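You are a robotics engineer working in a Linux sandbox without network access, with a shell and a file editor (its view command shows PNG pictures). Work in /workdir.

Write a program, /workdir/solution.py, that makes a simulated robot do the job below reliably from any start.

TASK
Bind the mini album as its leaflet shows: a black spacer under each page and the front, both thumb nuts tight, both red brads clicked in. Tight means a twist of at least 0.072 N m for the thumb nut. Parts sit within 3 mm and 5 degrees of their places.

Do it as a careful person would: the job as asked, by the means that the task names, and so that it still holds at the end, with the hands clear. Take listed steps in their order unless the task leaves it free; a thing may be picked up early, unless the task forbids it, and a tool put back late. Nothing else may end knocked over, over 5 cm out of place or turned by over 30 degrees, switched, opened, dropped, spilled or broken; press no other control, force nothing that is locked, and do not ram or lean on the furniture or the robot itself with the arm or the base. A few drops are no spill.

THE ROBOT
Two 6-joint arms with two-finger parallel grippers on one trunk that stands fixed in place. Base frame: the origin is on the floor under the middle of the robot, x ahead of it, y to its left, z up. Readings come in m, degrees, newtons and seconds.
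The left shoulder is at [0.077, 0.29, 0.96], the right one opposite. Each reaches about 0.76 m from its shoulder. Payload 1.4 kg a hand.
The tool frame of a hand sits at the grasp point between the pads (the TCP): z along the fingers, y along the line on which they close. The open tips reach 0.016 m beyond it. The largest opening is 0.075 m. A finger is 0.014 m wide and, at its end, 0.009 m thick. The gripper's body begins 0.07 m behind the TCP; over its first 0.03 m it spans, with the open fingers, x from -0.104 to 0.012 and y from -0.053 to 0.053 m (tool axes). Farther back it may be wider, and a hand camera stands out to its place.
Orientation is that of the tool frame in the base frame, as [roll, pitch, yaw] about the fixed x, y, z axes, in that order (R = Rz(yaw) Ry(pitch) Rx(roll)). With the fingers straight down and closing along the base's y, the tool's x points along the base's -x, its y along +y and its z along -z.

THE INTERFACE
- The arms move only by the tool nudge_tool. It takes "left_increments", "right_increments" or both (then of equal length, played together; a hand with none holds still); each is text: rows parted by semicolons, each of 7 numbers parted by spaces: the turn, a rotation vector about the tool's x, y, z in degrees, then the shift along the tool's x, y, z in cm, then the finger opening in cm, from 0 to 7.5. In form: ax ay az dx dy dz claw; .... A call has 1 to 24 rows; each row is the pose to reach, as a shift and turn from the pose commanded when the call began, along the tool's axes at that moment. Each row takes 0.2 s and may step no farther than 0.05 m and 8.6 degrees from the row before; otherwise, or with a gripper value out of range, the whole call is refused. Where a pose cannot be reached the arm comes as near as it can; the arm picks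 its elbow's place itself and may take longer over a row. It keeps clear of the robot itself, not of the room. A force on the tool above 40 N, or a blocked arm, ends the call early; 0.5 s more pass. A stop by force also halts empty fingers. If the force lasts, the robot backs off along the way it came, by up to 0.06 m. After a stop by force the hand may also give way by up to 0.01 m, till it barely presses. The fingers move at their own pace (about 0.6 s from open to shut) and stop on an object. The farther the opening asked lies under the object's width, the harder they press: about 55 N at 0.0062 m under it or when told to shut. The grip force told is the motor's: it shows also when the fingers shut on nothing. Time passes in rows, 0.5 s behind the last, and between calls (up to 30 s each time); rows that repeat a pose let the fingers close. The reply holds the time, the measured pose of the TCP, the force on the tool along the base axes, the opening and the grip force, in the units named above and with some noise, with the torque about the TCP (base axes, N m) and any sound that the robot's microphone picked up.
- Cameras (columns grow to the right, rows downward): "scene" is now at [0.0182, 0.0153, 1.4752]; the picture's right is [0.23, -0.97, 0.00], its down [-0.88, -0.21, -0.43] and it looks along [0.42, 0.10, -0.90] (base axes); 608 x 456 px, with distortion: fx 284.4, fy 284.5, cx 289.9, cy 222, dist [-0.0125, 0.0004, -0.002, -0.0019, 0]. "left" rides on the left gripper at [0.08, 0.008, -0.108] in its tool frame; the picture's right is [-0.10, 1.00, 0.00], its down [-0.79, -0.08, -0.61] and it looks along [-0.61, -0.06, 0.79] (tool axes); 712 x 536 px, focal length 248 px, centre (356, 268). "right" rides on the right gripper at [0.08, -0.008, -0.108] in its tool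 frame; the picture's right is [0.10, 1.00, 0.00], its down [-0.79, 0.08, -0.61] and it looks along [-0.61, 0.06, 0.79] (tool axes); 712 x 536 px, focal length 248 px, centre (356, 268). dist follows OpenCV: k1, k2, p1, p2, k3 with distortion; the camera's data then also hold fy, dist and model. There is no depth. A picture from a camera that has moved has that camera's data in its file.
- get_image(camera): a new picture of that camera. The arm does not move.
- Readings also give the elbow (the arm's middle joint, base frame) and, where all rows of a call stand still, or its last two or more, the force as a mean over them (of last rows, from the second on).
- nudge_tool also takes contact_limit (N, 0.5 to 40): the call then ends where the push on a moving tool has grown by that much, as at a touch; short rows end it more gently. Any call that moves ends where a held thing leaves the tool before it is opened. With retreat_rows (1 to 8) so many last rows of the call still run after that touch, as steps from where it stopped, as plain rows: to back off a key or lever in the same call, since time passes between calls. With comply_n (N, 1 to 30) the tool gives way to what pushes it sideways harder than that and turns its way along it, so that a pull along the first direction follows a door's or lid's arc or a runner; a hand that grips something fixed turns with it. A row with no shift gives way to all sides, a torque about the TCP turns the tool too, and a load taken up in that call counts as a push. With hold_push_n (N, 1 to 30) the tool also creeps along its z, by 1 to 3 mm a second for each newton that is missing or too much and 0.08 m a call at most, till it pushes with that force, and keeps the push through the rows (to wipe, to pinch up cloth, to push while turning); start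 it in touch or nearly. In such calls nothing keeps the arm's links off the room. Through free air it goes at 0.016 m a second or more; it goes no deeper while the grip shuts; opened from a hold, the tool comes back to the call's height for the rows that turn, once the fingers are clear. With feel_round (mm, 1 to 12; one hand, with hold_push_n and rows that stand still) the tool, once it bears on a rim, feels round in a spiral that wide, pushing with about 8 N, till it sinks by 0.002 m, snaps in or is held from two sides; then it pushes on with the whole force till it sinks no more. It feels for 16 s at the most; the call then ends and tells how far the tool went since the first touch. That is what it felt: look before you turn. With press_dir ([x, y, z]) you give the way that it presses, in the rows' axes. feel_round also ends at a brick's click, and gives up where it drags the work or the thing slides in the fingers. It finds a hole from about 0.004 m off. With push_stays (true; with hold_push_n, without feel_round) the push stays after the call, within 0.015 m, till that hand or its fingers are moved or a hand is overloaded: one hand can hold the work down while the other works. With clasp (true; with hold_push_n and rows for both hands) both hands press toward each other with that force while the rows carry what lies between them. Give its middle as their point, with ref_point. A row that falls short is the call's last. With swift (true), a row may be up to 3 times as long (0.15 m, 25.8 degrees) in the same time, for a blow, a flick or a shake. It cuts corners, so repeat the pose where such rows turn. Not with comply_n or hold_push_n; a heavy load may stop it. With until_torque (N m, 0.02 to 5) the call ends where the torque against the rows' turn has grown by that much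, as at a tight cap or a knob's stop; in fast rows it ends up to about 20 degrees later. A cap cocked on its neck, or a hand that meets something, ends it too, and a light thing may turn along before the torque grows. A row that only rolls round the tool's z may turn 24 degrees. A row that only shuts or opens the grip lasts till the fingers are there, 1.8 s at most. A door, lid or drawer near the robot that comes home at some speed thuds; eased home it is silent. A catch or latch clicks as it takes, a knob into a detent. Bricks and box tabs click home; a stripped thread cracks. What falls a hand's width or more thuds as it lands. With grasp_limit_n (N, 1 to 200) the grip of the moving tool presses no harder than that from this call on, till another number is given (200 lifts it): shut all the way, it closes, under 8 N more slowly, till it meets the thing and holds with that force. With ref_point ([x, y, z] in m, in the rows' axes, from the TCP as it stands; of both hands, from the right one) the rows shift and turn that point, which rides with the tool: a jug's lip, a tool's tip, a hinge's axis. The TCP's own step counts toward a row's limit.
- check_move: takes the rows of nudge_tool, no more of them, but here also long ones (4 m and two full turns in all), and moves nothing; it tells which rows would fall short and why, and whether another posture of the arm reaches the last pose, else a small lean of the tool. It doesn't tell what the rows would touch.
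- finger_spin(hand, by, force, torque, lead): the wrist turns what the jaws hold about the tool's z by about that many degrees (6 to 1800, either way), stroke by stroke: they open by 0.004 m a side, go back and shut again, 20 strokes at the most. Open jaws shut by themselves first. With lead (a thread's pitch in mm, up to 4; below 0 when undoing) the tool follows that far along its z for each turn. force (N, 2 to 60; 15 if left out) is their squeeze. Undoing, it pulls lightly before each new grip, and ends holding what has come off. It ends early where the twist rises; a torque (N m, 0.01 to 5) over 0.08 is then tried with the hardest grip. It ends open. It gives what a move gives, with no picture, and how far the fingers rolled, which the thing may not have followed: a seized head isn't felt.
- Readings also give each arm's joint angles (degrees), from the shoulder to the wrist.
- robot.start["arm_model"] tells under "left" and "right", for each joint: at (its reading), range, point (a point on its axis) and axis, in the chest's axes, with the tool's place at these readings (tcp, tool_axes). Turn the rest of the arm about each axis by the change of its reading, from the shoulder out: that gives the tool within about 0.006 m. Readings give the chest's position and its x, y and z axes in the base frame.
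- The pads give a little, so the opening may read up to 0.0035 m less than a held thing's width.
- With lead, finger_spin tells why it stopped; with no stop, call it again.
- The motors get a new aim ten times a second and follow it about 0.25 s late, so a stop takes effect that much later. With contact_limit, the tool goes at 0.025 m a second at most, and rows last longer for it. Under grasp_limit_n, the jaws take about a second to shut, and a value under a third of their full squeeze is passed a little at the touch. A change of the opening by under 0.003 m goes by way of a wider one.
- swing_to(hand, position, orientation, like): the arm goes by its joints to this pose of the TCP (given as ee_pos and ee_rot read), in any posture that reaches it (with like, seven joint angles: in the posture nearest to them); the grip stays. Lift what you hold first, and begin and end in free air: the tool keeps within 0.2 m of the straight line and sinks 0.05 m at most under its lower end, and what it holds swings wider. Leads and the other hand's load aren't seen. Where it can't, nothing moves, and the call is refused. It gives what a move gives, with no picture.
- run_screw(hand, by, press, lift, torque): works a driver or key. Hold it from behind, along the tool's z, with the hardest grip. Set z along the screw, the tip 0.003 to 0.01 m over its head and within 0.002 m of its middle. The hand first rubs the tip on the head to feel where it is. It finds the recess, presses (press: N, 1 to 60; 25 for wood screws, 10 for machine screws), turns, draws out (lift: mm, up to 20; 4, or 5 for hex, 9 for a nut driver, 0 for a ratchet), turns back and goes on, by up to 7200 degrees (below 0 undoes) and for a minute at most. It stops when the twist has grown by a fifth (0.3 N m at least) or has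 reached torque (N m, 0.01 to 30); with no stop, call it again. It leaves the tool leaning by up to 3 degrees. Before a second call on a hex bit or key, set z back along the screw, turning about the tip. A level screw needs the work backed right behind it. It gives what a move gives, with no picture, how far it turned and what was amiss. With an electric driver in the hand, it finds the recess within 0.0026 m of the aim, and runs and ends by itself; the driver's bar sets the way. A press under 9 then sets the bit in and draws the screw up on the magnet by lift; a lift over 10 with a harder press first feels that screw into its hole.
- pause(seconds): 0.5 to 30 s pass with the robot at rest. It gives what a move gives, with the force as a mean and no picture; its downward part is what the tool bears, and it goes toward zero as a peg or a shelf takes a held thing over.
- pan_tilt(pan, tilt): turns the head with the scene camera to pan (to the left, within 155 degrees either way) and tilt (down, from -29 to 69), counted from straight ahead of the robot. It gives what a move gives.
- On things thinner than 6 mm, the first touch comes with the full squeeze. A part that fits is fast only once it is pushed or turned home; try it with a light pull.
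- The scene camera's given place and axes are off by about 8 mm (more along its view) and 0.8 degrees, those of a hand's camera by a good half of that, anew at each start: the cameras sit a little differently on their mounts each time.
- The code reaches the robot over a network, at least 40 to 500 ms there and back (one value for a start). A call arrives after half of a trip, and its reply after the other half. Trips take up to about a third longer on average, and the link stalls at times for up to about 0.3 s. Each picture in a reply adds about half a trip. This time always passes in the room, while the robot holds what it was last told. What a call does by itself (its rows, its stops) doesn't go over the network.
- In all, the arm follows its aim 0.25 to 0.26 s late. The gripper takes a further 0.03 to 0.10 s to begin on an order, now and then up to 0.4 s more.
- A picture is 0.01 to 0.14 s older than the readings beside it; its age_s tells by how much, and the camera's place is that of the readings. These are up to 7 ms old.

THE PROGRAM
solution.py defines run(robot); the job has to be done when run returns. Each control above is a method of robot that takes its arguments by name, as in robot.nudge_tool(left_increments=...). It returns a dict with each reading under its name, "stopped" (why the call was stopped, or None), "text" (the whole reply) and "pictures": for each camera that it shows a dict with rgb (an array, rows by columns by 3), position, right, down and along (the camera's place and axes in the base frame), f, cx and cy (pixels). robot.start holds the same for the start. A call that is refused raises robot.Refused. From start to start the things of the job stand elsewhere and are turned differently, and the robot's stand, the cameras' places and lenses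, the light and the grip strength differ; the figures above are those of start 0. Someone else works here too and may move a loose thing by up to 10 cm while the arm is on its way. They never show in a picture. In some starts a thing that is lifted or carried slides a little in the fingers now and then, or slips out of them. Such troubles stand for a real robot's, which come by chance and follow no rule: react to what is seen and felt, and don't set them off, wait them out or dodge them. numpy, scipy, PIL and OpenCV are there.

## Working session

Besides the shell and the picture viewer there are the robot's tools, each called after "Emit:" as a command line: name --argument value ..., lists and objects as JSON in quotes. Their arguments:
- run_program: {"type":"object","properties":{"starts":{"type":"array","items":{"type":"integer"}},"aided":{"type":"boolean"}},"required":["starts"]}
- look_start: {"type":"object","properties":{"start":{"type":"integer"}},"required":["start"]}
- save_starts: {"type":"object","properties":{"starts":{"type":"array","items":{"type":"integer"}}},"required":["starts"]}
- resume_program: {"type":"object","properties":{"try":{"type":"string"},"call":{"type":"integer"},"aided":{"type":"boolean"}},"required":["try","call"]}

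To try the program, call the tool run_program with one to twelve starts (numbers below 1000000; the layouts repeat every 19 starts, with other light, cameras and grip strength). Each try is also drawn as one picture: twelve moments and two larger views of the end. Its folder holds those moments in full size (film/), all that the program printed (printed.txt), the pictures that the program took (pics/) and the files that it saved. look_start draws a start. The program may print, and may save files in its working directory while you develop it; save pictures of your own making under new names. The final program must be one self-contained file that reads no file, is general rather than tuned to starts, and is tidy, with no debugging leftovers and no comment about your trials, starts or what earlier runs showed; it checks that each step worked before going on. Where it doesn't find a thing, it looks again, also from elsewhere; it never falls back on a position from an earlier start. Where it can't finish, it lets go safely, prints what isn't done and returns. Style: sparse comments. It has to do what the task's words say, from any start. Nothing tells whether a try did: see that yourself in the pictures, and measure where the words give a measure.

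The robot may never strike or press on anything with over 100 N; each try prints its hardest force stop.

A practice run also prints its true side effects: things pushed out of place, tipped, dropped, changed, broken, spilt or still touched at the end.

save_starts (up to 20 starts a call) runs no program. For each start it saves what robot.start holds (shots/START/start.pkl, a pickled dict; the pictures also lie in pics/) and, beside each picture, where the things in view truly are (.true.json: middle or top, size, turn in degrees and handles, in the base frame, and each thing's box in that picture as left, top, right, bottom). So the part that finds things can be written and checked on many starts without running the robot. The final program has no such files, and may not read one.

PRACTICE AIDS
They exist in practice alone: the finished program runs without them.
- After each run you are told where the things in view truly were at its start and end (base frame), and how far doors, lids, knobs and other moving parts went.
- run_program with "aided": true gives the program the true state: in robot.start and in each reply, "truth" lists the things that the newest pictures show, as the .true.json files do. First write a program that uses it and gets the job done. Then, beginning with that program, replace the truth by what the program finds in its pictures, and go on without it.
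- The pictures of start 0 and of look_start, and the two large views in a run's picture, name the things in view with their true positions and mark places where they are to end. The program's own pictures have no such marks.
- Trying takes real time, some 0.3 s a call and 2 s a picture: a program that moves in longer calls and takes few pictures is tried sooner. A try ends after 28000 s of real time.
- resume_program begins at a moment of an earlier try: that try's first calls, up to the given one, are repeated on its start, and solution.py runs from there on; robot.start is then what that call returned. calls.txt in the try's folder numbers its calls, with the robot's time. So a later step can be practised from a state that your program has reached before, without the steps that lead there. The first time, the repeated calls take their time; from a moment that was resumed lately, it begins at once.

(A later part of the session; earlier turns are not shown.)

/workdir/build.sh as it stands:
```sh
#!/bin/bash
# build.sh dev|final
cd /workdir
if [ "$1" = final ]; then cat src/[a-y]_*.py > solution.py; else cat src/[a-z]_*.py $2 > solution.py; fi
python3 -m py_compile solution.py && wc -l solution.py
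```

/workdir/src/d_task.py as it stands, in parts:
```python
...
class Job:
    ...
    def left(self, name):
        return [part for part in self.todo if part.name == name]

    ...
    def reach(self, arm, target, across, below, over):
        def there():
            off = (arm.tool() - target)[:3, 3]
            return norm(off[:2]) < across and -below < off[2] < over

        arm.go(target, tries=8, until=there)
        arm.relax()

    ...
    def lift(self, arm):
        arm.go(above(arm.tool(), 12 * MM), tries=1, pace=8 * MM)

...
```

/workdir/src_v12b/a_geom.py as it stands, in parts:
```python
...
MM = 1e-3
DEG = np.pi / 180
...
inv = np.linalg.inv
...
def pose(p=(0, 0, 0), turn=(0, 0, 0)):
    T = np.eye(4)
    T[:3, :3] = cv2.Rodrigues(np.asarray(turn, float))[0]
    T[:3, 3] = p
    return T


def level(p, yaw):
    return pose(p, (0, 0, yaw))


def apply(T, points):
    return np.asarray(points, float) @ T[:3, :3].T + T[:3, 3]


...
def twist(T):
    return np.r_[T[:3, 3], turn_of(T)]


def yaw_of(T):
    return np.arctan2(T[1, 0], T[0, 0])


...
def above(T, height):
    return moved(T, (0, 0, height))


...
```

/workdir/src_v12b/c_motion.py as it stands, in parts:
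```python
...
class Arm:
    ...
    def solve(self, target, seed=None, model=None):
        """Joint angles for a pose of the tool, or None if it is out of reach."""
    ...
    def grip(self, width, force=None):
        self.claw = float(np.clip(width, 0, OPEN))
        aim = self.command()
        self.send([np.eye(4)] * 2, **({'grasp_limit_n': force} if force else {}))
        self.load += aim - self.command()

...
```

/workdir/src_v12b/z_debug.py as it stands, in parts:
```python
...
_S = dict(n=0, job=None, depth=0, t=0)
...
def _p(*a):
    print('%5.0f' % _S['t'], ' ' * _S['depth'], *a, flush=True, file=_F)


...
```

Emit:
run_program --starts '[252,253,254,255,256,257,258,243]'

```text
start 252: the program ran to its end; ended at 1137 s after 658 calls; force stops 0; side effects: none; picture: runs/035_start252/film.png
truly, at the start (base frame, m): spacer strip middle [0.427, 0.142, 0.76], turned 48.0 degrees; album page middle [0.282, 0.1, 0.761], turned -126.0 degrees; spacer strip middle [0.461, 0.11, 0.76], turned 48.0 degrees; album page middle [0.591, -0.221, 0.761], turned 40.0 degrees; spacer strip middle [0.496, 0.078, 0.76], turned 48.0 degrees; album page middle [0.534, -0.151, 0.761], turned 40.0 degrees; spacer strip middle [0.531, 0.047, 0.76], turned 48.0 degrees; album page middle [0.209, 0.152, 0.761], turned -126.0 degrees; spacer strip middle [0.566, 0.015, 0.76], turned 48.0 degrees; album front middle [0.327, 0.228, 0.759], turned -44.0 degrees; thumb nut middle [0.506, -0.051, 0.752], turned -121.0 degrees; berry brad middle [0.689, -0.055, 0.757], turned -141.0 degrees; thumb nut middle [0.678, -0.125, 0.752], turned -127.0 degrees; berry brad middle [0.721, -0.094, 0.757], turned -141.0 degrees; cover rest middle [0.327, 0.228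, 0.751], turned 46.0 degrees; album back middle [0.377, -0.026, 0.778], turned -45.0 degrees
truly, at the end (base frame, m): spacer strip middle [0.391, -0.012, 0.786], turned -45.0 degrees; album page middle [0.377, -0.026, 0.767], turned -45.0 degrees; spacer strip middle [0.391, -0.012, 0.78], turned -45.0 degrees; album page middle [0.376, -0.026, 0.773], turned -45.0 degrees; album page middle [0.376, -0.026, 0.779], turned -45.0 degrees; spacer strip middle [0.391, -0.011, 0.768], turned -45.0 degrees; album page middle [0.377, -0.027, 0.785], turned -45.0 degrees; spacer strip middle [0.391, -0.011, 0.762], turned -45.0 degrees; album front middle [0.376, -0.026, 0.789], turned -45.0 degrees; thumb nut middle [0.419, -0.04, 0.797], turned 180.0 degrees; berry brad middle [0.333, 0.0, 0.793], turned -111.0 degrees; thumb nut middle [0.363, 0.017, 0.797], turned 179.0 degrees; berry brad middle [0.401, -0.07, 0.793], turned -140.0 degrees; red gift box right lid wing middle [0.205, 0.432, 0.746], turned to 0.0 degrees (shut 90.0, open 0.0); cover rest middle [0.327, 0.228, 0.751], turned 46.0 degrees; red gift box lid middle [0.14, 0.494, 0.746], turned to -0.0 degrees (shut 90.0, open 0.0)
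truly, parts that move: red gift box right lid wing turns from 90 (shut) to 0 (open) degrees: 0 at the start, 0 to 0 on the way, 0 at the end; red gift box lid turns from 90 (shut) to 0 (open) degrees: -0 at the start, -0 to -0 on the way, -0 at the end
SPOIL f3 w 12.3 -> 12.7
SPOIL f3 w 13.1 -> 13.1
The album is bound.

start 253: the program ran to its end; ended at 1245 s after 699 calls; force stops 0; side effects: none; picture: runs/035_start253/film.png
truly, at the start (base frame, m): spacer strip middle [0.42, 0.136, 0.76], turned 45.0 degrees; album page middle [0.266, 0.115, 0.761], turned -136.0 degrees; spacer strip middle [0.453, 0.103, 0.76], turned 45.0 degrees; album page middle [0.572, -0.21, 0.761], turned 42.0 degrees; spacer strip middle [0.487, 0.07, 0.76], turned 45.0 degrees; album page middle [0.512, -0.143, 0.761], turned 42.0 degrees; spacer strip middle [0.52, 0.036, 0.76], turned 45.0 degrees; album page middle [0.203, 0.18, 0.761], turned -136.0 degrees; spacer strip middle [0.553, 0.003, 0.76], turned 45.0 degrees; album front middle [0.343, 0.235, 0.759], turned -54.0 degrees; thumb nut middle [0.599, -0.056, 0.752], turned -131.0 degrees; berry brad middle [0.619, -0.106, 0.757], turned -119.0 degrees; thumb nut middle [0.626, 0.015, 0.752], turned -122.0 degrees; berry brad middle [0.662, -0.131, 0.757], turned -119.0 degrees; page rest middle [0.234, 0.147, 0.751], turned -46.0 degrees; cover rest middle [0.343, 0.235, 0.751], turned 36.0 degrees
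truly, at the end (base frame, m): spacer strip middle [0.391, -0.012, 0.786], turned -45.0 degrees; album page middle [0.377, -0.027, 0.767], turned -45.0 degrees; album page middle [0.376, -0.026, 0.773], turned -45.0 degrees; spacer strip middle [0.391, -0.012, 0.774], turned -45.0 degrees; album page middle [0.377, -0.027, 0.779], turned -45.0 degrees; album page middle [0.376, -0.027, 0.784], turned -45.0 degrees; album front middle [0.377, -0.027, 0.789], turned -45.0 degrees; thumb nut middle [0.419, -0.04, 0.797], turned 159.0 degrees; berry brad middle [0.333, -0.001, 0.793], turned -119.0 degrees; thumb nut middle [0.363, 0.016, 0.797], turned 176.0 degrees; berry brad middle [0.403, -0.071, 0.793], turned -136.0 degrees; red gift box right lid wing middle [0.205, 0.432, 0.746], turned to 0.0 degrees (shut 90.0, open 0.0); red gift box lid middle [0.14, 0.494, 0.746], turned to -0.0 degrees (shut 90.0, open 0.0); cover rest middle [0.343, 0.235, 0.751], turned 36.0 degrees; red gift box tuck flap middle [0.19, 0.543, 0.746], turned to -0.0 degrees (shut 90.0, open 0.0); page rest middle [0.234, 0.147, 0.751], turned -46.0 degrees
truly, parts that move: red gift box right lid wing turns from 90 (shut) to 0 (open) degrees: 0 at the start, 0 to 0 on the way, 0 at the end; red gift box right inner wall turns from 90 (shut) to 0 (open) degrees: 0 at the start, 0 to 0 on the way, 0 at the end; red gift box lid turns from 90 (shut) to 0 (open) degrees: -0 at the start, -0 to -0 on the way, -0 at the end; red gift box tuck flap turns from 90 (shut) to 0 (open) degrees: -0 at the start, -0 to -0 on the way, -0 at the end
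SPOIL f3 w 13.3 -> 13.1
SPOIL f3 w 13.0 -> 13.0
The album is bound.

start 254: the program ran to its end; ended at 1327 s after 633 calls; force stops 0; side effects: none; picture: runs/035_start254/film.png
truly, at the start (base frame, m): spacer strip middle [0.422, 0.133, 0.76], turned 48.0 degrees; album page middle [0.257, 0.102, 0.761], turned -153.0 degrees; spacer strip middle [0.458, 0.102, 0.76], turned 48.0 degrees; album page middle [0.579, -0.232, 0.761], turned 46.0 degrees; spacer strip middle [0.493, 0.071, 0.76], turned 48.0 degrees; album page middle [0.514, -0.169, 0.761], turned 46.0 degrees; spacer strip middle [0.528, 0.039, 0.76], turned 48.0 degrees; album page middle [0.217, 0.183, 0.761], turned -153.0 degrees; spacer strip middle [0.563, 0.008, 0.76], turned 48.0 degrees; album front middle [0.339, 0.239, 0.759], turned -36.0 degrees; thumb nut middle [0.486, -0.093, 0.752], turned -125.0 degrees; berry brad middle [0.679, -0.069, 0.757], turned -114.0 degrees; thumb nut middle [0.607, -0.128, 0.752], turned -150.0 degrees; berry brad middle [0.724, -0.09, 0.757], turned -114.0 degrees; page rest middle [0.237, 0.142, 0.751], turned -63.0 degrees; album back middle [0.377, -0.026, 0.778], turned -45.0 degrees
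truly, at the end (base frame, m): spacer strip middle [0.391, -0.012, 0.786], turned -45.0 degrees; album page middle [0.376, -0.027, 0.767], turned -45.0 degrees; spacer strip middle [0.391, -0.012, 0.78], turned -45.0 degrees; album page middle [0.377, -0.026, 0.773], turned -45.0 degrees; spacer strip middle [0.391, -0.012, 0.774], turned -45.0 degrees; album page middle [0.376, -0.027, 0.779], turned -45.0 degrees; spacer strip middle [0.391, -0.012, 0.768], turned -45.0 degrees; album page middle [0.376, -0.027, 0.785], turned -45.0 degrees; spacer strip middle [0.391, -0.012, 0.762], turned -45.0 degrees; album front middle [0.376, -0.027, 0.789], turned -45.0 degrees; thumb nut middle [0.419, -0.04, 0.797], turned -179.0 degrees; berry brad middle [0.332, -0.002, 0.793], turned -84.0 degrees; thumb nut middle [0.363, 0.016, 0.797], turned 157.0 degrees; berry brad middle [0.402, -0.071, 0.793], turned -113.0 degrees; red gift box right lid wing middle [0.205, 0.432, 0.746], turned to 0.0 degrees (shut 90.0, open 0.0); cover rest middle [0.339, 0.239, 0.751], turned 54.0 degrees
truly, parts that move: red gift box right lid wing turns from 90 (shut) to 0 (open) degrees: 0 at the start, 0 to 0 on the way, 0 at the end; red gift box right back ear turns from 90 (shut) to 0 (open) degrees: 0 at the start, 0 to 0 on the way, 0 at the end; red gift box right inner wall turns from 90 (shut) to 0 (open) degrees: 0 at the start, 0 to 0 on the way, 0 at the end
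SPOIL f3 w 13.0 -> 13.1
SPOIL f3 w 12.7 -> 12.8
The album is bound.

start 255: the program ran to its end; ended at 1316 s after 683 calls; force stops 0; side effects: none; picture: runs/035_start255/film.png
truly, at the start (base frame, m): spacer strip middle [0.428, 0.125, 0.76], turned 45.0 degrees; album page middle [0.272, 0.127, 0.761], turned -137.0 degrees; spacer strip middle [0.461, 0.092, 0.76], turned 45.0 degrees; album page middle [0.572, -0.208, 0.761], turned 45.0 degrees; spacer strip middle [0.495, 0.059, 0.76], turned 45.0 degrees; album page middle [0.509, -0.144, 0.761], turned 45.0 degrees; spacer strip middle [0.528, 0.026, 0.76], turned 45.0 degrees; album page middle [0.211, 0.193, 0.761], turned -137.0 degrees; spacer strip middle [0.561, -0.008, 0.76], turned 45.0 degrees; album front middle [0.36, 0.218, 0.759], turned -37.0 degrees; thumb nut middle [0.599, -0.069, 0.752], turned -115.0 degrees; berry brad middle [0.656, -0.053, 0.757], turned -129.0 degrees; thumb nut middle [0.664, -0.159, 0.752], turned -146.0 degrees; berry brad middle [0.694, -0.085, 0.757], turned -129.0 degrees; page rest middle [0.242, 0.16, 0.751], turned -47.0 degrees; cover rest middle [0.36, 0.218, 0.751], turned 53.0 degrees
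truly, at the end (base frame, m): spacer strip middle [0.391, -0.012, 0.786], turned -45.0 degrees; album page middle [0.376, -0.026, 0.767], turned -45.0 degrees; spacer strip middle [0.391, -0.012, 0.78], turned -45.0 degrees; album page middle [0.376, -0.026, 0.773], turned -45.0 degrees; spacer strip middle [0.391, -0.012, 0.774], turned -45.0 degrees; album page middle [0.376, -0.027, 0.779], turned -45.0 degrees; album page middle [0.377, -0.027, 0.785], turned -45.0 degrees; spacer strip middle [0.39, -0.012, 0.762], turned -45.0 degrees; album front middle [0.376, -0.027, 0.789], turned -45.0 degrees; thumb nut middle [0.419, -0.04, 0.797], turned -178.0 degrees; berry brad middle [0.332, -0.001, 0.793], turned -101.0 degrees; thumb nut middle [0.363, 0.017, 0.797], turned 160.0 degrees; berry brad middle [0.402, -0.071, 0.793], turned -110.0 degrees; red gift box right lid wing middle [0.205, 0.432, 0.746], turned to 0.0 degrees (shut 90.0, open 0.0); red gift box lid middle [0.14, 0.494, 0.746], turned to -0.0 degrees (shut 90.0, open 0.0); red gift box tuck flap middle [0.19, 0.543, 0.746], turned to -0.0 degrees (shut 90.0, open 0.0)
truly, parts that move: red gift box right lid wing turns from 90 (shut) to 0 (open) degrees: 0 at the start, 0 to 0 on the way, 0 at the end; red gift box right inner wall turns from 90 (shut) to 0 (open) degrees: 0 at the start, 0 to 0 on the way, 0 at the end; red gift box lid turns from 90 (shut) to 0 (open) degrees: -0 at the start, -0 to -0 on the way, -0 at the end; red gift box tuck flap turns from 90 (shut) to 0 (open) degrees: -0 at the start, -0 to -0 on the way, -0 at the end; red gift box right wall top turns from 90 (shut) to 0 (open) degrees: -0 at the start, -0 to -0 on the way, -0 at the end; red gift box right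 back ear turns from 90 (shut) to 0 (open) degrees: 0 at the start, 0 to 0 on the way, 0 at the end
the left arm was stopped: stopped in row 10 (left hand): the held thing left the tool; the commanded pose is now the measured one
SPOIL f3 w 13.5 -> 13.1
SPOIL f3 w 13.2 -> 12.9
The album is bound.

start 256: the program ran to its end; ended at 1100 s after 617 calls; force stops 0; side effects: none; picture: runs/035_start256/film.png
truly, at the start (base frame, m): spacer strip middle [0.411, 0.162, 0.76], turned 44.0 degrees; album page middle [0.268, 0.123, 0.761], turned -140.0 degrees; spacer strip middle [0.444, 0.128, 0.76], turned 44.0 degrees; album page middle [0.563, -0.186, 0.761], turned 49.0 degrees; spacer strip middle [0.476, 0.094, 0.76], turned 44.0 degrees; album page middle [0.495, -0.128, 0.761], turned 49.0 degrees; spacer strip middle [0.509, 0.06, 0.76], turned 44.0 degrees; album page middle [0.21, 0.192, 0.761], turned -140.0 degrees; spacer strip middle [0.541, 0.026, 0.76], turned 44.0 degrees; album front middle [0.319, 0.286, 0.759], turned -37.0 degrees; thumb nut middle [0.597, -0.076, 0.752], turned -132.0 degrees; berry brad middle [0.637, -0.037, 0.757], turned -126.0 degrees; thumb nut middle [0.62, 0.024, 0.752], turned -111.0 degrees; berry brad middle [0.677, -0.066, 0.757], turned -126.0 degrees; album back middle [0.377, -0.026, 0.778], turned -45.0 degrees; page rest middle [0.239, 0.157, 0.751], turned -50.0 degrees
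truly, at the end (base frame, m): spacer strip middle [0.391, -0.012, 0.786], turned -45.0 degrees; album page middle [0.377, -0.026, 0.767], turned -45.0 degrees; spacer strip middle [0.392, -0.012, 0.78], turned -45.0 degrees; album page middle [0.377, -0.026, 0.773], turned -45.0 degrees; spacer strip middle [0.391, -0.012, 0.774], turned -45.0 degrees; album page middle [0.377, -0.027, 0.779], turned -45.0 degrees; spacer strip middle [0.392, -0.012, 0.768], turned -45.0 degrees; album page middle [0.377, -0.027, 0.785], turned -45.0 degrees; spacer strip middle [0.391, -0.012, 0.762], turned -45.0 degrees; album front middle [0.377, -0.027, 0.789], turned -45.0 degrees; thumb nut middle [0.42, -0.04, 0.797], turned 164.0 degrees; berry brad middle [0.333, -0.001, 0.793], turned -99.0 degrees; thumb nut middle [0.363, 0.016, 0.797], turned -153.0 degrees; berry brad middle [0.403, -0.07, 0.793], turned -154.0 degrees; red gift box right lid wing middle [0.205, 0.432, 0.746], turned to 0.0 degrees (shut 90.0, open 0.0); cover rest middle [0.319, 0.286, 0.751], turned 53.0 degrees
truly, parts that move: red gift box right lid wing turns from 90 (shut) to 0 (open) degrees: 0 at the start, 0 to 0 on the way, 0 at the end; red gift box right inner wall turns from 90 (shut) to 0 (open) degrees: 0 at the start, 0 to 0 on the way, 0 at the end; red gift box lid turns from 90 (shut) to 0 (open) degrees: -0 at the start, -0 to -0 on the way, -0 at the end; red gift box tuck flap turns from 90 (shut) to 0 (open) degrees: -0 at the start, -0 to -0 on the way, -0 at the end; red gift box right wall top turns from 90 (shut) to 0 (open) degrees: -0 at the start, -0 to -0 on the way, -0 at the end
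SPOIL f3 w 13.3 -> 13.2
SPOIL f3 w 12.7 -> 12.7
The album is bound.

start 257: the program ran to its end; ended at 1167 s after 639 calls; force stops 0; side effects: none; picture: runs/035_start257/film.png
truly, at the start (base frame, m): spacer strip middle [0.419, 0.139, 0.76], turned 46.0 degrees; album page middle [0.272, 0.096, 0.761], turned -131.0 degrees; spacer strip middle [0.453, 0.107, 0.76], turned 46.0 degrees; album page middle [0.58, -0.195, 0.761], turned 60.0 degrees; spacer strip middle [0.486, 0.074, 0.76], turned 46.0 degrees; album page middle [0.502, -0.15, 0.761], turned 60.0 degrees; spacer strip middle [0.52, 0.041, 0.76], turned 46.0 degrees; album page middle [0.205, 0.155, 0.761], turned -131.0 degrees; spacer strip middle [0.553, 0.008, 0.76], turned 46.0 degrees; album front middle [0.334, 0.24, 0.759], turned -71.0 degrees; thumb nut middle [0.572, -0.059, 0.752], turned -159.0 degrees; berry brad middle [0.611, -0.017, 0.757], turned -118.0 degrees; thumb nut middle [0.666, -0.131, 0.752], turned -109.0 degrees; berry brad middle [0.656, -0.04, 0.757], turned -118.0 degrees; page rest middle [0.238, 0.125, 0.751], turned -41.0 degrees; album back middle [0.377, -0.026, 0.778], turned -45.0 degrees
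truly, at the end (base frame, m): spacer strip middle [0.391, -0.012, 0.786], turned -45.0 degrees; album page middle [0.376, -0.026, 0.767], turned -45.0 degrees; spacer strip middle [0.39, -0.012, 0.78], turned -45.0 degrees; album page middle [0.376, -0.026, 0.773], turned -45.0 degrees; spacer strip middle [0.391, -0.012, 0.774], turned -45.0 degrees; album page middle [0.376, -0.027, 0.779], turned -45.0 degrees; spacer strip middle [0.391, -0.011, 0.768], turned -45.0 degrees; album page middle [0.376, -0.027, 0.785], turned -45.0 degrees; spacer strip middle [0.391, -0.012, 0.762], turned -45.0 degrees; album front middle [0.376, -0.026, 0.789], turned -45.0 degrees; thumb nut middle [0.419, -0.04, 0.797], turned 156.0 degrees; berry brad middle [0.332, 0.0, 0.793], turned -87.0 degrees; thumb nut middle [0.362, 0.017, 0.797], turned -150.0 degrees; berry brad middle [0.401, -0.07, 0.793], turned -116.0 degrees; red gift box right lid wing middle [0.205, 0.432, 0.746], turned to 0.0 degrees (shut 90.0, open 0.0); cover rest middle [0.334, 0.24, 0.751], turned 19.0 degrees
truly, parts that move: red gift box right lid wing turns from 90 (shut) to 0 (open) degrees: 0 at the start, 0 to 0 on the way, 0 at the end
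SPOIL f3 w 12.9 -> 13.1
SPOIL f3 w 13.1 -> 13.3
The album is bound.

start 258: the program ran to its end; ended at 1482 s after 687 calls; force stops 0; side effects: none; picture: runs/035_start258/film.png
truly, at the start (base frame, m): spacer strip middle [0.419, 0.136, 0.76], turned 44.0 degrees; album page middle [0.252, 0.111, 0.761], turned -153.0 degrees; spacer strip middle [0.451, 0.102, 0.76], turned 44.0 degrees; album page middle [0.595, -0.194, 0.761], turned 43.0 degrees; spacer strip middle [0.484, 0.068, 0.76], turned 44.0 degrees; album page middle [0.534, -0.128, 0.761], turned 43.0 degrees; spacer strip middle [0.516, 0.034, 0.76], turned 44.0 degrees; album page middle [0.21, 0.191, 0.761], turned -153.0 degrees; spacer strip middle [0.548, 0.0, 0.76], turned 44.0 degrees; album front middle [0.332, 0.254, 0.759], turned -50.0 degrees; thumb nut middle [0.618, -0.07, 0.752], turned -150.0 degrees; berry brad middle [0.698, -0.014, 0.757], turned -128.0 degrees; thumb nut middle [0.621, 0.015, 0.752], turned -125.0 degrees; page rest middle [0.231, 0.151, 0.751], turned -63.0 degrees; cover rest middle [0.332, 0.254, 0.751], turned 40.0 degrees; album back middle [0.377, -0.026, 0.778], turned -45.0 degrees
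truly, at the end (base frame, m): spacer strip middle [0.392, -0.012, 0.786], turned -45.0 degrees; album page middle [0.377, -0.026, 0.767], turned -45.0 degrees; spacer strip middle [0.392, -0.012, 0.78], turned -45.0 degrees; album page middle [0.378, -0.026, 0.773], turned -45.0 degrees; spacer strip middle [0.392, -0.012, 0.774], turned -45.0 degrees; album page middle [0.378, -0.026, 0.779], turned -45.0 degrees; spacer strip middle [0.392, -0.011, 0.768], turned -45.0 degrees; album page middle [0.377, -0.026, 0.785], turned -45.0 degrees; spacer strip middle [0.392, -0.011, 0.762], turned -45.0 degrees; album front middle [0.377, -0.026, 0.789], turned -45.0 degrees; thumb nut middle [0.42, -0.04, 0.797], turned 145.0 degrees; berry brad middle [0.333, -0.001, 0.793], turned -100.0 degrees; thumb nut middle [0.364, 0.017, 0.797], turned -171.0 degrees; berry brad middle [0.403, -0.07, 0.793], turned -125.0 degrees; red gift box right lid wing middle [0.205, 0.432, 0.746], turned to 0.0 degrees (shut 90.0, open 0.0); cover rest middle [0.332, 0.254, 0.751], turned 40.0 degrees
truly, parts that move: red gift box right lid wing turns from 90 (shut) to 0 (open) degrees: 0 at the start, 0 to 0 on the way, 0 at the end; red gift box right back ear turns from 90 (shut) to 0 (open) degrees: 0 at the start, 0 to 0 on the way, 0 at the end; red gift box right inner wall turns from 90 (shut) to 0 (open) degrees: 0 at the start, 0 to 0 on the way, 0 at the end; red gift box lid turns from 90 (shut) to 0 (open) degrees: -0 at the start, -0 to -0 on the way, -0 at the end
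the right arm was stopped: stopped in row 8 (right hand): the held thing left the tool; the commanded pose is now the measured one
the left arm was stopped: stopped in row 6 (left hand): the held thing left the tool; the commanded pose is now the measured one
SPOIL f3 w 13.5 -> 13.4
SPOIL f3 w 13.2 -> 12.9
The album is bound.

start 243: the program ran to its end; ended at 1486 s after 648 calls; force stops 0; side effects: none; picture: runs/035_start243/film.png
truly, at the start (base frame, m): spacer strip middle [0.407, 0.148, 0.76], turned 49.0 degrees; album page middle [0.271, 0.14, 0.761], turned -133.0 degrees; spacer strip middle [0.442, 0.117, 0.76], turned 49.0 degrees; album page middle [0.594, -0.196, 0.761], turned 41.0 degrees; spacer strip middle [0.477, 0.086, 0.76], turned 49.0 degrees; album page middle [0.534, -0.128, 0.761], turned 41.0 degrees; spacer strip middle [0.512, 0.055, 0.76], turned 49.0 degrees; album page middle [0.205, 0.202, 0.761], turned -133.0 degrees; spacer strip middle [0.548, 0.024, 0.76], turned 49.0 degrees; album front middle [0.326, 0.277, 0.759], turned -48.0 degrees; thumb nut middle [0.598, -0.027, 0.752], turned -140.0 degrees; berry brad middle [0.662, -0.107, 0.757], turned -116.0 degrees; thumb nut middle [0.616, -0.067, 0.752], turned -106.0 degrees; berry brad middle [0.707, -0.129, 0.757], turned -116.0 degrees; page rest middle [0.238, 0.171, 0.751], turned -43.0 degrees; cover rest middle [0.326, 0.277, 0.751], turned 42.0 degrees
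truly, at the end (base frame, m): spacer strip middle [0.391, -0.013, 0.786], turned -45.0 degrees; album page middle [0.376, -0.027, 0.767], turned -45.0 degrees; spacer strip middle [0.391, -0.012, 0.78], turned -45.0 degrees; album page middle [0.377, -0.027, 0.773], turned -45.0 degrees; spacer strip middle [0.391, -0.013, 0.774], turned -45.0 degrees; album page middle [0.377, -0.027, 0.779], turned -45.0 degrees; spacer strip middle [0.391, -0.012, 0.768], turned -45.0 degrees; album page middle [0.376, -0.027, 0.785], turned -45.0 degrees; spacer strip middle [0.391, -0.013, 0.762], turned -45.0 degrees; album front middle [0.377, -0.027, 0.789], turned -45.0 degrees; thumb nut middle [0.419, -0.04, 0.797], turned 164.0 degrees; berry brad middle [0.333, -0.002, 0.793], turned -86.0 degrees; thumb nut middle [0.363, 0.016, 0.797], turned -161.0 degrees; berry brad middle [0.402, -0.071, 0.793], turned -117.0 degrees; red gift box right lid wing middle [0.205, 0.432, 0.746], turned to 0.0 degrees (shut 90.0, open 0.0); cover rest middle [0.326, 0.277, 0.751], turned 42.0 degrees
truly, parts that move: red gift box right lid wing turns from 90 (shut) to 0 (open) degrees: 0 at the start, 0 to 0 on the way, 0 at the end; red gift box right back ear turns from 90 (shut) to 0 (open) degrees: 0 at the start, 0 to 0 on the way, 0 at the end
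SPOIL f3 w 13.0 -> 13.0
SPOIL f3 w 13.4 -> 13.2
The album is bound.
```

```bash
cd /workdir && cp -r src src_v12c && cat > x12.py <<'P'

def _patch(job, start):
    global tipped
    rng = np.random.default_rng(int(abs(start['left_ee_pos'][0]) * 1e4 + abs(start['right_ee_pos'][1]) * 1e5))
    seize0, feel0, tipped0 = job.seize, job.feel, tipped
    def seize(arm, part, target=None):
        if part.name != 'brad' or getattr(part, 'spoilt', False): return seize0(arm, part, target)
        part.spoilt = True
        arm.grip(21 * MM)
        pivot = level(apply(part.T, (0, 0, 6 * MM)), yaw_of(target))
        a = rng.choice([-1, 1]) * rng.uniform(15, 21)
        roll = pivot @ pose(turn=(a * DEG, 0, 0)) @ inv(pivot)
        hand = above(roll @ target, 1.2 * MM)
        if arm.solve(hand) is None: print('NOSPOIL'); return seize0(arm, part, target)
        job.reach(arm, hand, 1.5 * MM, MM, MM)
        ok = seize0(arm, part, hand)
        if ok:
            job.lift(arm)
            arm.held = arm.held @ inv(part.T) @ roll @ part.T
            _S['blind'] = len(job.left('brad')) == 1
        print('SPOIL %.0f w %.1f' % (a, arm.width / MM), end='; '); _p('==== SPOIL', a, arm.width)
        return ok
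    def feel(*a, **k):
        feel0(*a, **k); _S['blind'] = False
    def tipped(view, shapes, T, heading):
        f = tipped0(view, shapes, T, heading); _p('==== tipped', _S.get('blind'), round(f.score, 2), twist(inv(T) @ f.T) / _U)
        return f._replace(T=T) if _S.get('blind') else f
    job.seize, job.feel = seize, feel
    job.tow = lambda *a: None
P
./build.sh dev x12.py; for r in 035_start255 035_start258; do grep -n "TROUBLE\|find ->\|DRAG\|seated ->" runs/$r/trace.txt | grep -A4 "bind TROUBLE" | cut -c1-110; done
```

```text
2222 solution.py
588:  610   bind TROUBLE the left arm was stopped: stopped in row 10 (left hand): the held thing left the tool
598:  621  find -> [359.    8.8 802.4] yaw -42.3 lean 16.9
675:  707   seated -> True [-1.96 -0.37 -0.44  1.17  0.84 -0.1 ]
132:  159   bind TROUBLE the right arm was stopped: stopped in row 8 (right hand): the held thing left the too
142:  171  find -> [261.3  98.5 764.5] yaw -148.8 lean 0.3
224:  260   seated -> True [-0.34  0.52  0.63  0.54  0.16  0.28]
275:  319   seated -> True [ 0.35 -0.6   0.88 -0.26 -0.96 -0.31]
331:  375   seated -> True [-0.59  0.3   0.7   0.24  0.36 -0.01]
--
633:  730   bind TROUBLE the left arm was stopped: stopped in row 6 (left hand): the held thing left the tool;
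641:  735  find -> [339.4 161.4 760. ] yaw -49.6 lean 14.6
716:  826   seated -> True [-0.46  0.03 -0.09  1.01  0.61 -0.44]
```

Emit:
run_program --starts '[259,266,267,270,272,276]'

```text
start 259: the program ran to its end; ended at 1320 s after 735 calls; force stops 0; side effects: album brad1 on the floor; picture: runs/036_start259/film.png
truly, at the start (base frame, m): spacer strip middle [0.425, 0.152, 0.76], turned 44.0 degrees; album page middle [0.27, 0.079, 0.761], turned -139.0 degrees; spacer strip middle [0.457, 0.118, 0.76], turned 44.0 degrees; album page middle [0.604, -0.207, 0.761], turned 50.0 degrees; spacer strip middle [0.49, 0.084, 0.76], turned 44.0 degrees; album page middle [0.534, -0.149, 0.761], turned 50.0 degrees; spacer strip middle [0.522, 0.051, 0.76], turned 44.0 degrees; album page middle [0.211, 0.147, 0.761], turned -139.0 degrees; spacer strip middle [0.555, 0.017, 0.76], turned 44.0 degrees; album front middle [0.319, 0.282, 0.759], turned -50.0 degrees; thumb nut middle [0.582, -0.047, 0.752], turned -137.0 degrees; berry brad middle [0.614, -0.009, 0.757], turned -141.0 degrees; thumb nut middle [0.672, -0.133, 0.752], turned -141.0 degrees; berry brad middle [0.646, -0.048, 0.757], turned -141.0 degrees; page rest middle [0.24, 0.113, 0.751], turned -49.0 degrees; album back middle [0.377, -0.026, 0.778], turned -45.0 degrees
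truly, at the end (base frame, m): spacer strip middle [0.392, -0.012, 0.786], turned -45.0 degrees; album page middle [0.377, -0.026, 0.767], turned -45.0 degrees; spacer strip middle [0.391, -0.012, 0.78], turned -46.0 degrees; album page middle [0.376, -0.026, 0.773], turned -45.0 degrees; spacer strip middle [0.391, -0.011, 0.774], turned -45.0 degrees; album page middle [0.377, -0.026, 0.779], turned -45.0 degrees; spacer strip middle [0.391, -0.011, 0.768], turned -46.0 degrees; album page middle [0.377, -0.027, 0.785], turned -46.0 degrees; spacer strip middle [0.392, -0.011, 0.762], turned 135.0 degrees; album front middle [0.376, -0.026, 0.789], turned -45.0 degrees; thumb nut middle [0.419, -0.04, 0.797], turned 161.0 degrees; thumb nut middle [0.363, 0.017, 0.797], turned 156.0 degrees; berry brad middle [0.667, -0.047, 0.757], turned -142.0 degrees; red gift box right lid wing middle [0.205, 0.432, 0.746], turned to 0.0 degrees (shut 90.0, open 0.0); cover rest middle [0.319, 0.282, 0.751], turned 40.0 degrees; red gift box lid middle [0.14, 0.494, 0.746], turned to -0.0 degrees (shut 90.0, open 0.0)
truly, parts that move: red gift box right lid wing turns from 90 (shut) to 0 (open) degrees: 0 at the start, 0 to 0 on the way, 0 at the end; red gift box right back ear turns from 90 (shut) to 0 (open) degrees: 0 at the start, 0 to 0 on the way, 0 at the end; red gift box right inner wall turns from 90 (shut) to 0 (open) degrees: 0 at the start, 0 to 0 on the way, 0 at the end; red gift box lid turns from 90 (shut) to 0 (open) degrees: -0 at the start, -0 to -0 on the way, -0 at the end
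SPOIL 20 w 31.8; the brad is not fitted
Not done: brad, brad

start 266: the program ran to its end; ended at 1150 s after 621 calls; force stops 0; side effects: none; picture: runs/036_start266/film.png
truly, at the start (base frame, m): spacer strip middle [0.412, 0.16, 0.76], turned 38.0 degrees; album page middle [0.259, 0.115, 0.761], turned -143.0 degrees; spacer strip middle [0.441, 0.123, 0.76], turned 38.0 degrees; album page middle [0.59, -0.182, 0.761], turned 58.0 degrees; spacer strip middle [0.47, 0.086, 0.76], turned 38.0 degrees; album page middle [0.514, -0.134, 0.761], turned 58.0 degrees; spacer strip middle [0.498, 0.049, 0.76], turned 38.0 degrees; album page middle [0.206, 0.188, 0.761], turned -143.0 degrees; spacer strip middle [0.527, 0.012, 0.76], turned 38.0 degrees; album front middle [0.328, 0.275, 0.759], turned -45.0 degrees; thumb nut middle [0.578, -0.046, 0.752], turned -148.0 degrees; berry brad middle [0.624, -0.009, 0.757], turned -148.0 degrees; thumb nut middle [0.683, -0.138, 0.752], turned -134.0 degrees; berry brad middle [0.65, -0.052, 0.757], turned -148.0 degrees; page rest middle [0.233, 0.152, 0.751], turned -53.0 degrees; cover rest middle [0.328, 0.275, 0.751], turned 45.0 degrees
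truly, at the end (base frame, m): spacer strip middle [0.391, -0.013, 0.786], turned -45.0 degrees; album page middle [0.377, -0.027, 0.767], turned -45.0 degrees; spacer strip middle [0.391, -0.012, 0.78], turned -45.0 degrees; album page middle [0.376, -0.027, 0.773], turned -45.0 degrees; spacer strip middle [0.391, -0.012, 0.774], turned -45.0 degrees; album page middle [0.377, -0.027, 0.779], turned -45.0 degrees; spacer strip middle [0.391, -0.012, 0.768], turned -45.0 degrees; album page middle [0.377, -0.027, 0.785], turned -45.0 degrees; spacer strip middle [0.391, -0.012, 0.762], turned -45.0 degrees; album front middle [0.377, -0.027, 0.789], turned -45.0 degrees; thumb nut middle [0.42, -0.041, 0.797], turned 145.0 degrees; berry brad middle [0.333, -0.001, 0.793], turned -117.0 degrees; thumb nut middle [0.363, 0.016, 0.797], turned 179.0 degrees; berry brad middle [0.402, -0.071, 0.793], turned -161.0 degrees; red gift box right lid wing middle [0.205, 0.432, 0.746], turned to 0.0 degrees (shut 90.0, open 0.0); cover rest middle [0.328, 0.275, 0.751], turned 45.0 degrees
truly, parts that move: red gift box right lid wing turns from 90 (shut) to 0 (open) degrees: 0 at the start, 0 to 0 on the way, 0 at the end; red gift box right back ear turns from 90 (shut) to 0 (open) degrees: 0 at the start, 0 to 0 on the way, 0 at the end
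SPOIL 20 w 31.9; SPOIL -16 w 12.9; The album is bound.

start 267: the program ran to its end; ended at 1411 s after 770 calls; force stops 0; side effects: none; picture: runs/036_start267/film.png
truly, at the start (base frame, m): spacer strip middle [0.414, 0.131, 0.76], turned 45.0 degrees; album page middle [0.276, 0.109, 0.761], turned -144.0 degrees; spacer strip middle [0.447, 0.098, 0.76], turned 45.0 degrees; album page middle [0.59, -0.218, 0.761], turned 53.0 degrees; spacer strip middle [0.481, 0.064, 0.76], turned 45.0 degrees; album page middle [0.518, -0.164, 0.761], turned 53.0 degrees; spacer strip middle [0.514, 0.031, 0.76], turned 45.0 degrees; album page middle [0.223, 0.181, 0.761], turned -144.0 degrees; spacer strip middle [0.547, -0.002, 0.76], turned 45.0 degrees; album front middle [0.321, 0.259, 0.759], turned -38.0 degrees; thumb nut middle [0.599, -0.039, 0.752], turned -105.0 degrees; berry brad middle [0.634, -0.072, 0.757], turned -131.0 degrees; thumb nut middle [0.59, -0.096, 0.752], turned -135.0 degrees; berry brad middle [0.671, -0.105, 0.757], turned -131.0 degrees; page rest middle [0.249, 0.145, 0.751], turned -54.0 degrees; album back middle [0.377, -0.026, 0.778], turned -45.0 degrees
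truly, at the end (base frame, m): spacer strip middle [0.392, -0.013, 0.786], turned -45.0 degrees; album page middle [0.377, -0.027, 0.767], turned -45.0 degrees; spacer strip middle [0.391, -0.013, 0.78], turned -45.0 degrees; album page middle [0.378, -0.027, 0.773], turned -45.0 degrees; spacer strip middle [0.391, -0.013, 0.774], turned -45.0 degrees; album page middle [0.377, -0.027, 0.779], turned -45.0 degrees; spacer strip middle [0.391, -0.012, 0.768], turned -45.0 degrees; album page middle [0.377, -0.027, 0.785], turned -44.0 degrees; spacer strip middle [0.391, -0.012, 0.762], turned -45.0 degrees; album front middle [0.377, -0.027, 0.789], turned -45.0 degrees; thumb nut middle [0.363, 0.016, 0.797], turned -143.0 degrees; berry brad middle [0.333, -0.002, 0.793], turned -108.0 degrees; thumb nut middle [0.42, -0.04, 0.797], turned 158.0 degrees; red gift box right lid wing middle [0.205, 0.432, 0.746], turned to 0.0 degrees (shut 90.0, open 0.0); cover rest middle [0.321, 0.259, 0.751], turned 52.0 degrees; red gift box lid middle [0.14, 0.493, 0.746], turned to -0.0 degrees (shut 90.0, open 0.0)
truly, parts that move: red gift box right lid wing turns from 90 (shut) to 0 (open) degrees: 0 at the start, 0 to 0 on the way, 0 at the end; red gift box lid turns from 90 (shut) to 0 (open) degrees: -0 at the start, -0 to -0 on the way, -0 at the end; red gift box tuck flap turns from 90 (shut) to 0 (open) degrees: -0 at the start, -0 to -0 on the way, -0 at the end; red gift box right inner wall turns from 90 (shut) to 0 (open) degrees: 0 at the start, 0 to 0 on the way, 0 at the end; red gift box right wall top turns from 90 (shut) to 0 (open) degrees: -0 at the start, -0 to -0 on the way, -0 at the end; red gift box right back ear turns from 90 (shut) to 0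 (open) degrees: 0 at the start, 0 to 0 on the way, 0 at the end
SPOIL 20 w 31.9; SPOIL 18 w 31.7; the right arm was stopped: stopped in row 3 (right hand): the held thing left the tool; the commanded pose is now the measured one
the brad is not fitted
Not done: brad

start 270: the program ran to its end; ended at 1333 s after 730 calls; force stops 0; side effects: none; picture: runs/036_start270/film.png
truly, at the start (base frame, m): spacer strip middle [0.398, 0.142, 0.76], turned 51.0 degrees; album page middle [0.276, 0.13, 0.761], turned -129.0 degrees; spacer strip middle [0.434, 0.112, 0.76], turned 51.0 degrees; album page middle [0.574, -0.19, 0.761], turned 41.0 degrees; spacer strip middle [0.471, 0.083, 0.76], turned 51.0 degrees; album page middle [0.514, -0.122, 0.761], turned 41.0 degrees; spacer strip middle [0.507, 0.053, 0.76], turned 51.0 degrees; album page middle [0.206, 0.187, 0.761], turned -129.0 degrees; spacer strip middle [0.543, 0.023, 0.76], turned 51.0 degrees; album front middle [0.33, 0.281, 0.759], turned -74.0 degrees; thumb nut middle [0.582, -0.061, 0.752], turned -139.0 degrees; berry brad middle [0.617, 0.001, 0.757], turned -145.0 degrees; thumb nut middle [0.679, -0.113, 0.752], turned -117.0 degrees; berry brad middle [0.646, -0.04, 0.757], turned -145.0 degrees; page rest middle [0.241, 0.158, 0.751], turned -39.0 degrees; album back middle [0.377, -0.026, 0.778], turned -45.0 degrees
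truly, at the end (base frame, m): spacer strip middle [0.391, -0.012, 0.786], turned -45.0 degrees; album page middle [0.377, -0.027, 0.767], turned -45.0 degrees; spacer strip middle [0.392, -0.012, 0.78], turned -45.0 degrees; album page middle [0.377, -0.026, 0.773], turned -45.0 degrees; spacer strip middle [0.391, -0.012, 0.774], turned -45.0 degrees; album page middle [0.377, -0.026, 0.779], turned -45.0 degrees; spacer strip middle [0.392, -0.012, 0.768], turned -45.0 degrees; album page middle [0.377, -0.027, 0.785], turned -45.0 degrees; spacer strip middle [0.392, -0.012, 0.762], turned -45.0 degrees; album front middle [0.377, -0.027, 0.789], turned -45.0 degrees; thumb nut middle [0.42, -0.04, 0.797], turned 154.0 degrees; berry brad middle [0.703, -0.094, 0.753], turned -87.0 degrees; thumb nut middle [0.364, 0.017, 0.797], turned -154.0 degrees; berry brad middle [0.663, -0.035, 0.757], turned -134.0 degrees; red gift box right lid wing middle [0.205, 0.432, 0.746], turned to 0.0 degrees (shut 90.0, open 0.0); cover rest middle [0.33, 0.281, 0.751], turned 16.0 degrees
truly, parts that move: red gift box right lid wing turns from 90 (shut) to 0 (open) degrees: 0 at the start, 0 to 0 on the way, 0 at the end; red gift box right back ear turns from 90 (shut) to 0 (open) degrees: 0 at the start, 0 to 0 on the way, 0 at the end; red gift box lid turns from 90 (shut) to 0 (open) degrees: -0 at the start, -0 to -0 on the way, -0 at the end
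SPOIL 20 w 32.2; the brad is not fitted
Not done: brad, brad

start 272: the program ran to its end; ended at 1353 s after 705 calls; force stops 1, the hardest at 40 N; side effects: none; picture: runs/036_start272/film.png
truly, at the start (base frame, m): spacer strip middle [0.42, 0.136, 0.76], turned 45.0 degrees; album page middle [0.266, 0.115, 0.761], turned -136.0 degrees; spacer strip middle [0.453, 0.103, 0.76], turned 45.0 degrees; album page middle [0.572, -0.21, 0.761], turned 42.0 degrees; spacer strip middle [0.487, 0.07, 0.76], turned 45.0 degrees; album page middle [0.512, -0.143, 0.761], turned 42.0 degrees; spacer strip middle [0.52, 0.036, 0.76], turned 45.0 degrees; album page middle [0.203, 0.18, 0.761], turned -136.0 degrees; spacer strip middle [0.553, 0.003, 0.76], turned 45.0 degrees; album front middle [0.343, 0.235, 0.759], turned -54.0 degrees; thumb nut middle [0.599, -0.056, 0.752], turned -131.0 degrees; thumb nut middle [0.626, 0.015, 0.752], turned -122.0 degrees; cover rest middle [0.343, 0.235, 0.751], turned 36.0 degrees; page rest middle [0.234, 0.147, 0.751], turned -46.0 degrees; spacer rest middle [0.487, 0.07, 0.751], turned -45.0 degrees; album back middle [0.377, -0.026, 0.778], turned -45.0 degrees
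truly, at the end (base frame, m): spacer strip middle [0.391, -0.013, 0.786], turned -45.0 degrees; album page middle [0.377, -0.027, 0.767], turned -45.0 degrees; spacer strip middle [0.391, -0.013, 0.78], turned -45.0 degrees; album page middle [0.377, -0.027, 0.773], turned -45.0 degrees; spacer strip middle [0.391, -0.013, 0.774], turned -45.0 degrees; album page middle [0.376, -0.027, 0.779], turned -45.0 degrees; spacer strip middle [0.392, -0.012, 0.768], turned -45.0 degrees; album page middle [0.377, -0.027, 0.784], turned -45.0 degrees; spacer strip middle [0.391, -0.013, 0.762], turned -45.0 degrees; album front middle [0.376, -0.027, 0.789], turned -45.0 degrees; thumb nut middle [0.419, -0.04, 0.797], turned 162.0 degrees; berry brad middle [0.333, -0.001, 0.793], turned -108.0 degrees; thumb nut middle [0.363, 0.016, 0.797], turned 173.0 degrees; berry brad middle [0.402, -0.071, 0.793], turned -109.0 degrees; red gift box right lid wing middle [0.205, 0.432, 0.746], turned to 0.0 degrees (shut 90.0, open 0.0); red gift box lid middle [0.14, 0.494, 0.746], turned to -0.0 degrees (shut 90.0, open 0.0)
truly, parts that move: red gift box right lid wing turns from 90 (shut) to 0 (open) degrees: 0 at the start, 0 to 0 on the way, 0 at the end; red gift box lid turns from 90 (shut) to 0 (open) degrees: -0 at the start, -0 to -0 on the way, -0 at the end; red gift box tuck flap turns from 90 (shut) to 0 (open) degrees: -0 at the start, -0 to -0 on the way, -0 at the end; red gift box right inner wall turns from 90 (shut) to 0 (open) degrees: 0 at the start, 0 to 0 on the way, 0 at the end; red gift box right wall top turns from 90 (shut) to 0 (open) degrees: -0 at the start, -0 to -0 on the way, -0 at the end
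SPOIL 19 w 32.1; the right arm was stopped: stopped in row 1 (right hand): the force on the tool passed its limit at 40 N (the readings are from after the stop); the commanded pose is now the measured one
The album is bound.

start 276: the program ran to its end; ended at 1502 s after 759 calls; force stops 0; side effects: none; picture: runs/036_start276/film.png
truly, at the start (base frame, m): spacer strip middle [0.419, 0.139, 0.76], turned 46.0 degrees; album page middle [0.272, 0.095, 0.761], turned -131.0 degrees; spacer strip middle [0.453, 0.106, 0.76], turned 46.0 degrees; album page middle [0.58, -0.195, 0.761], turned 60.0 degrees; spacer strip middle [0.486, 0.074, 0.76], turned 46.0 degrees; album page middle [0.502, -0.15, 0.761], turned 60.0 degrees; spacer strip middle [0.52, 0.041, 0.76], turned 46.0 degrees; album page middle [0.205, 0.155, 0.761], turned -131.0 degrees; spacer strip middle [0.553, 0.008, 0.76], turned 46.0 degrees; album front middle [0.334, 0.24, 0.759], turned -71.0 degrees; thumb nut middle [0.572, -0.059, 0.752], turned -159.0 degrees; berry brad middle [0.611, -0.017, 0.757], turned -118.0 degrees; thumb nut middle [0.666, -0.131, 0.752], turned -109.0 degrees; berry brad middle [0.656, -0.04, 0.757], turned -118.0 degrees; page rest middle [0.238, 0.125, 0.751], turned -41.0 degrees; album back middle [0.377, -0.026, 0.778], turned -45.0 degrees
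truly, at the end (base frame, m): spacer strip middle [0.391, -0.012, 0.786], turned -45.0 degrees; album page middle [0.376, -0.026, 0.767], turned -45.0 degrees; spacer strip middle [0.391, -0.012, 0.78], turned -45.0 degrees; album page middle [0.376, -0.027, 0.773], turned -45.0 degrees; spacer strip middle [0.391, -0.012, 0.774], turned -45.0 degrees; album page middle [0.377, -0.027, 0.779], turned -45.0 degrees; spacer strip middle [0.39, -0.012, 0.768], turned -45.0 degrees; album page middle [0.376, -0.027, 0.785], turned -45.0 degrees; spacer strip middle [0.391, -0.012, 0.762], turned -45.0 degrees; album front middle [0.376, -0.027, 0.789], turned -45.0 degrees; thumb nut middle [0.419, -0.04, 0.797], turned 143.0 degrees; berry brad middle [0.332, -0.001, 0.793], turned -92.0 degrees; thumb nut middle [0.362, 0.017, 0.797], turned -166.0 degrees; berry brad middle [0.401, -0.07, 0.793], turned -97.0 degrees; red gift box right lid wing middle [0.205, 0.432, 0.746], turned to 0.0 degrees (shut 90.0, open 0.0); cover rest middle [0.334, 0.24, 0.751], turned 19.0 degrees
truly, parts that move: red gift box right lid wing turns from 90 (shut) to 0 (open) degrees: 0 at the start, 0 to 0 on the way, 0 at the end; red gift box right inner wall turns from 90 (shut) to 0 (open) degrees: 0 at the start, 0 to 0 on the way, 0 at the end
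the right arm was stopped: stopped in row 7 (right hand): the held thing left the tool; the commanded pose is now the measured one
SPOIL 20 w 32.0; SPOIL 15 w 32.0; The album is bound.
```

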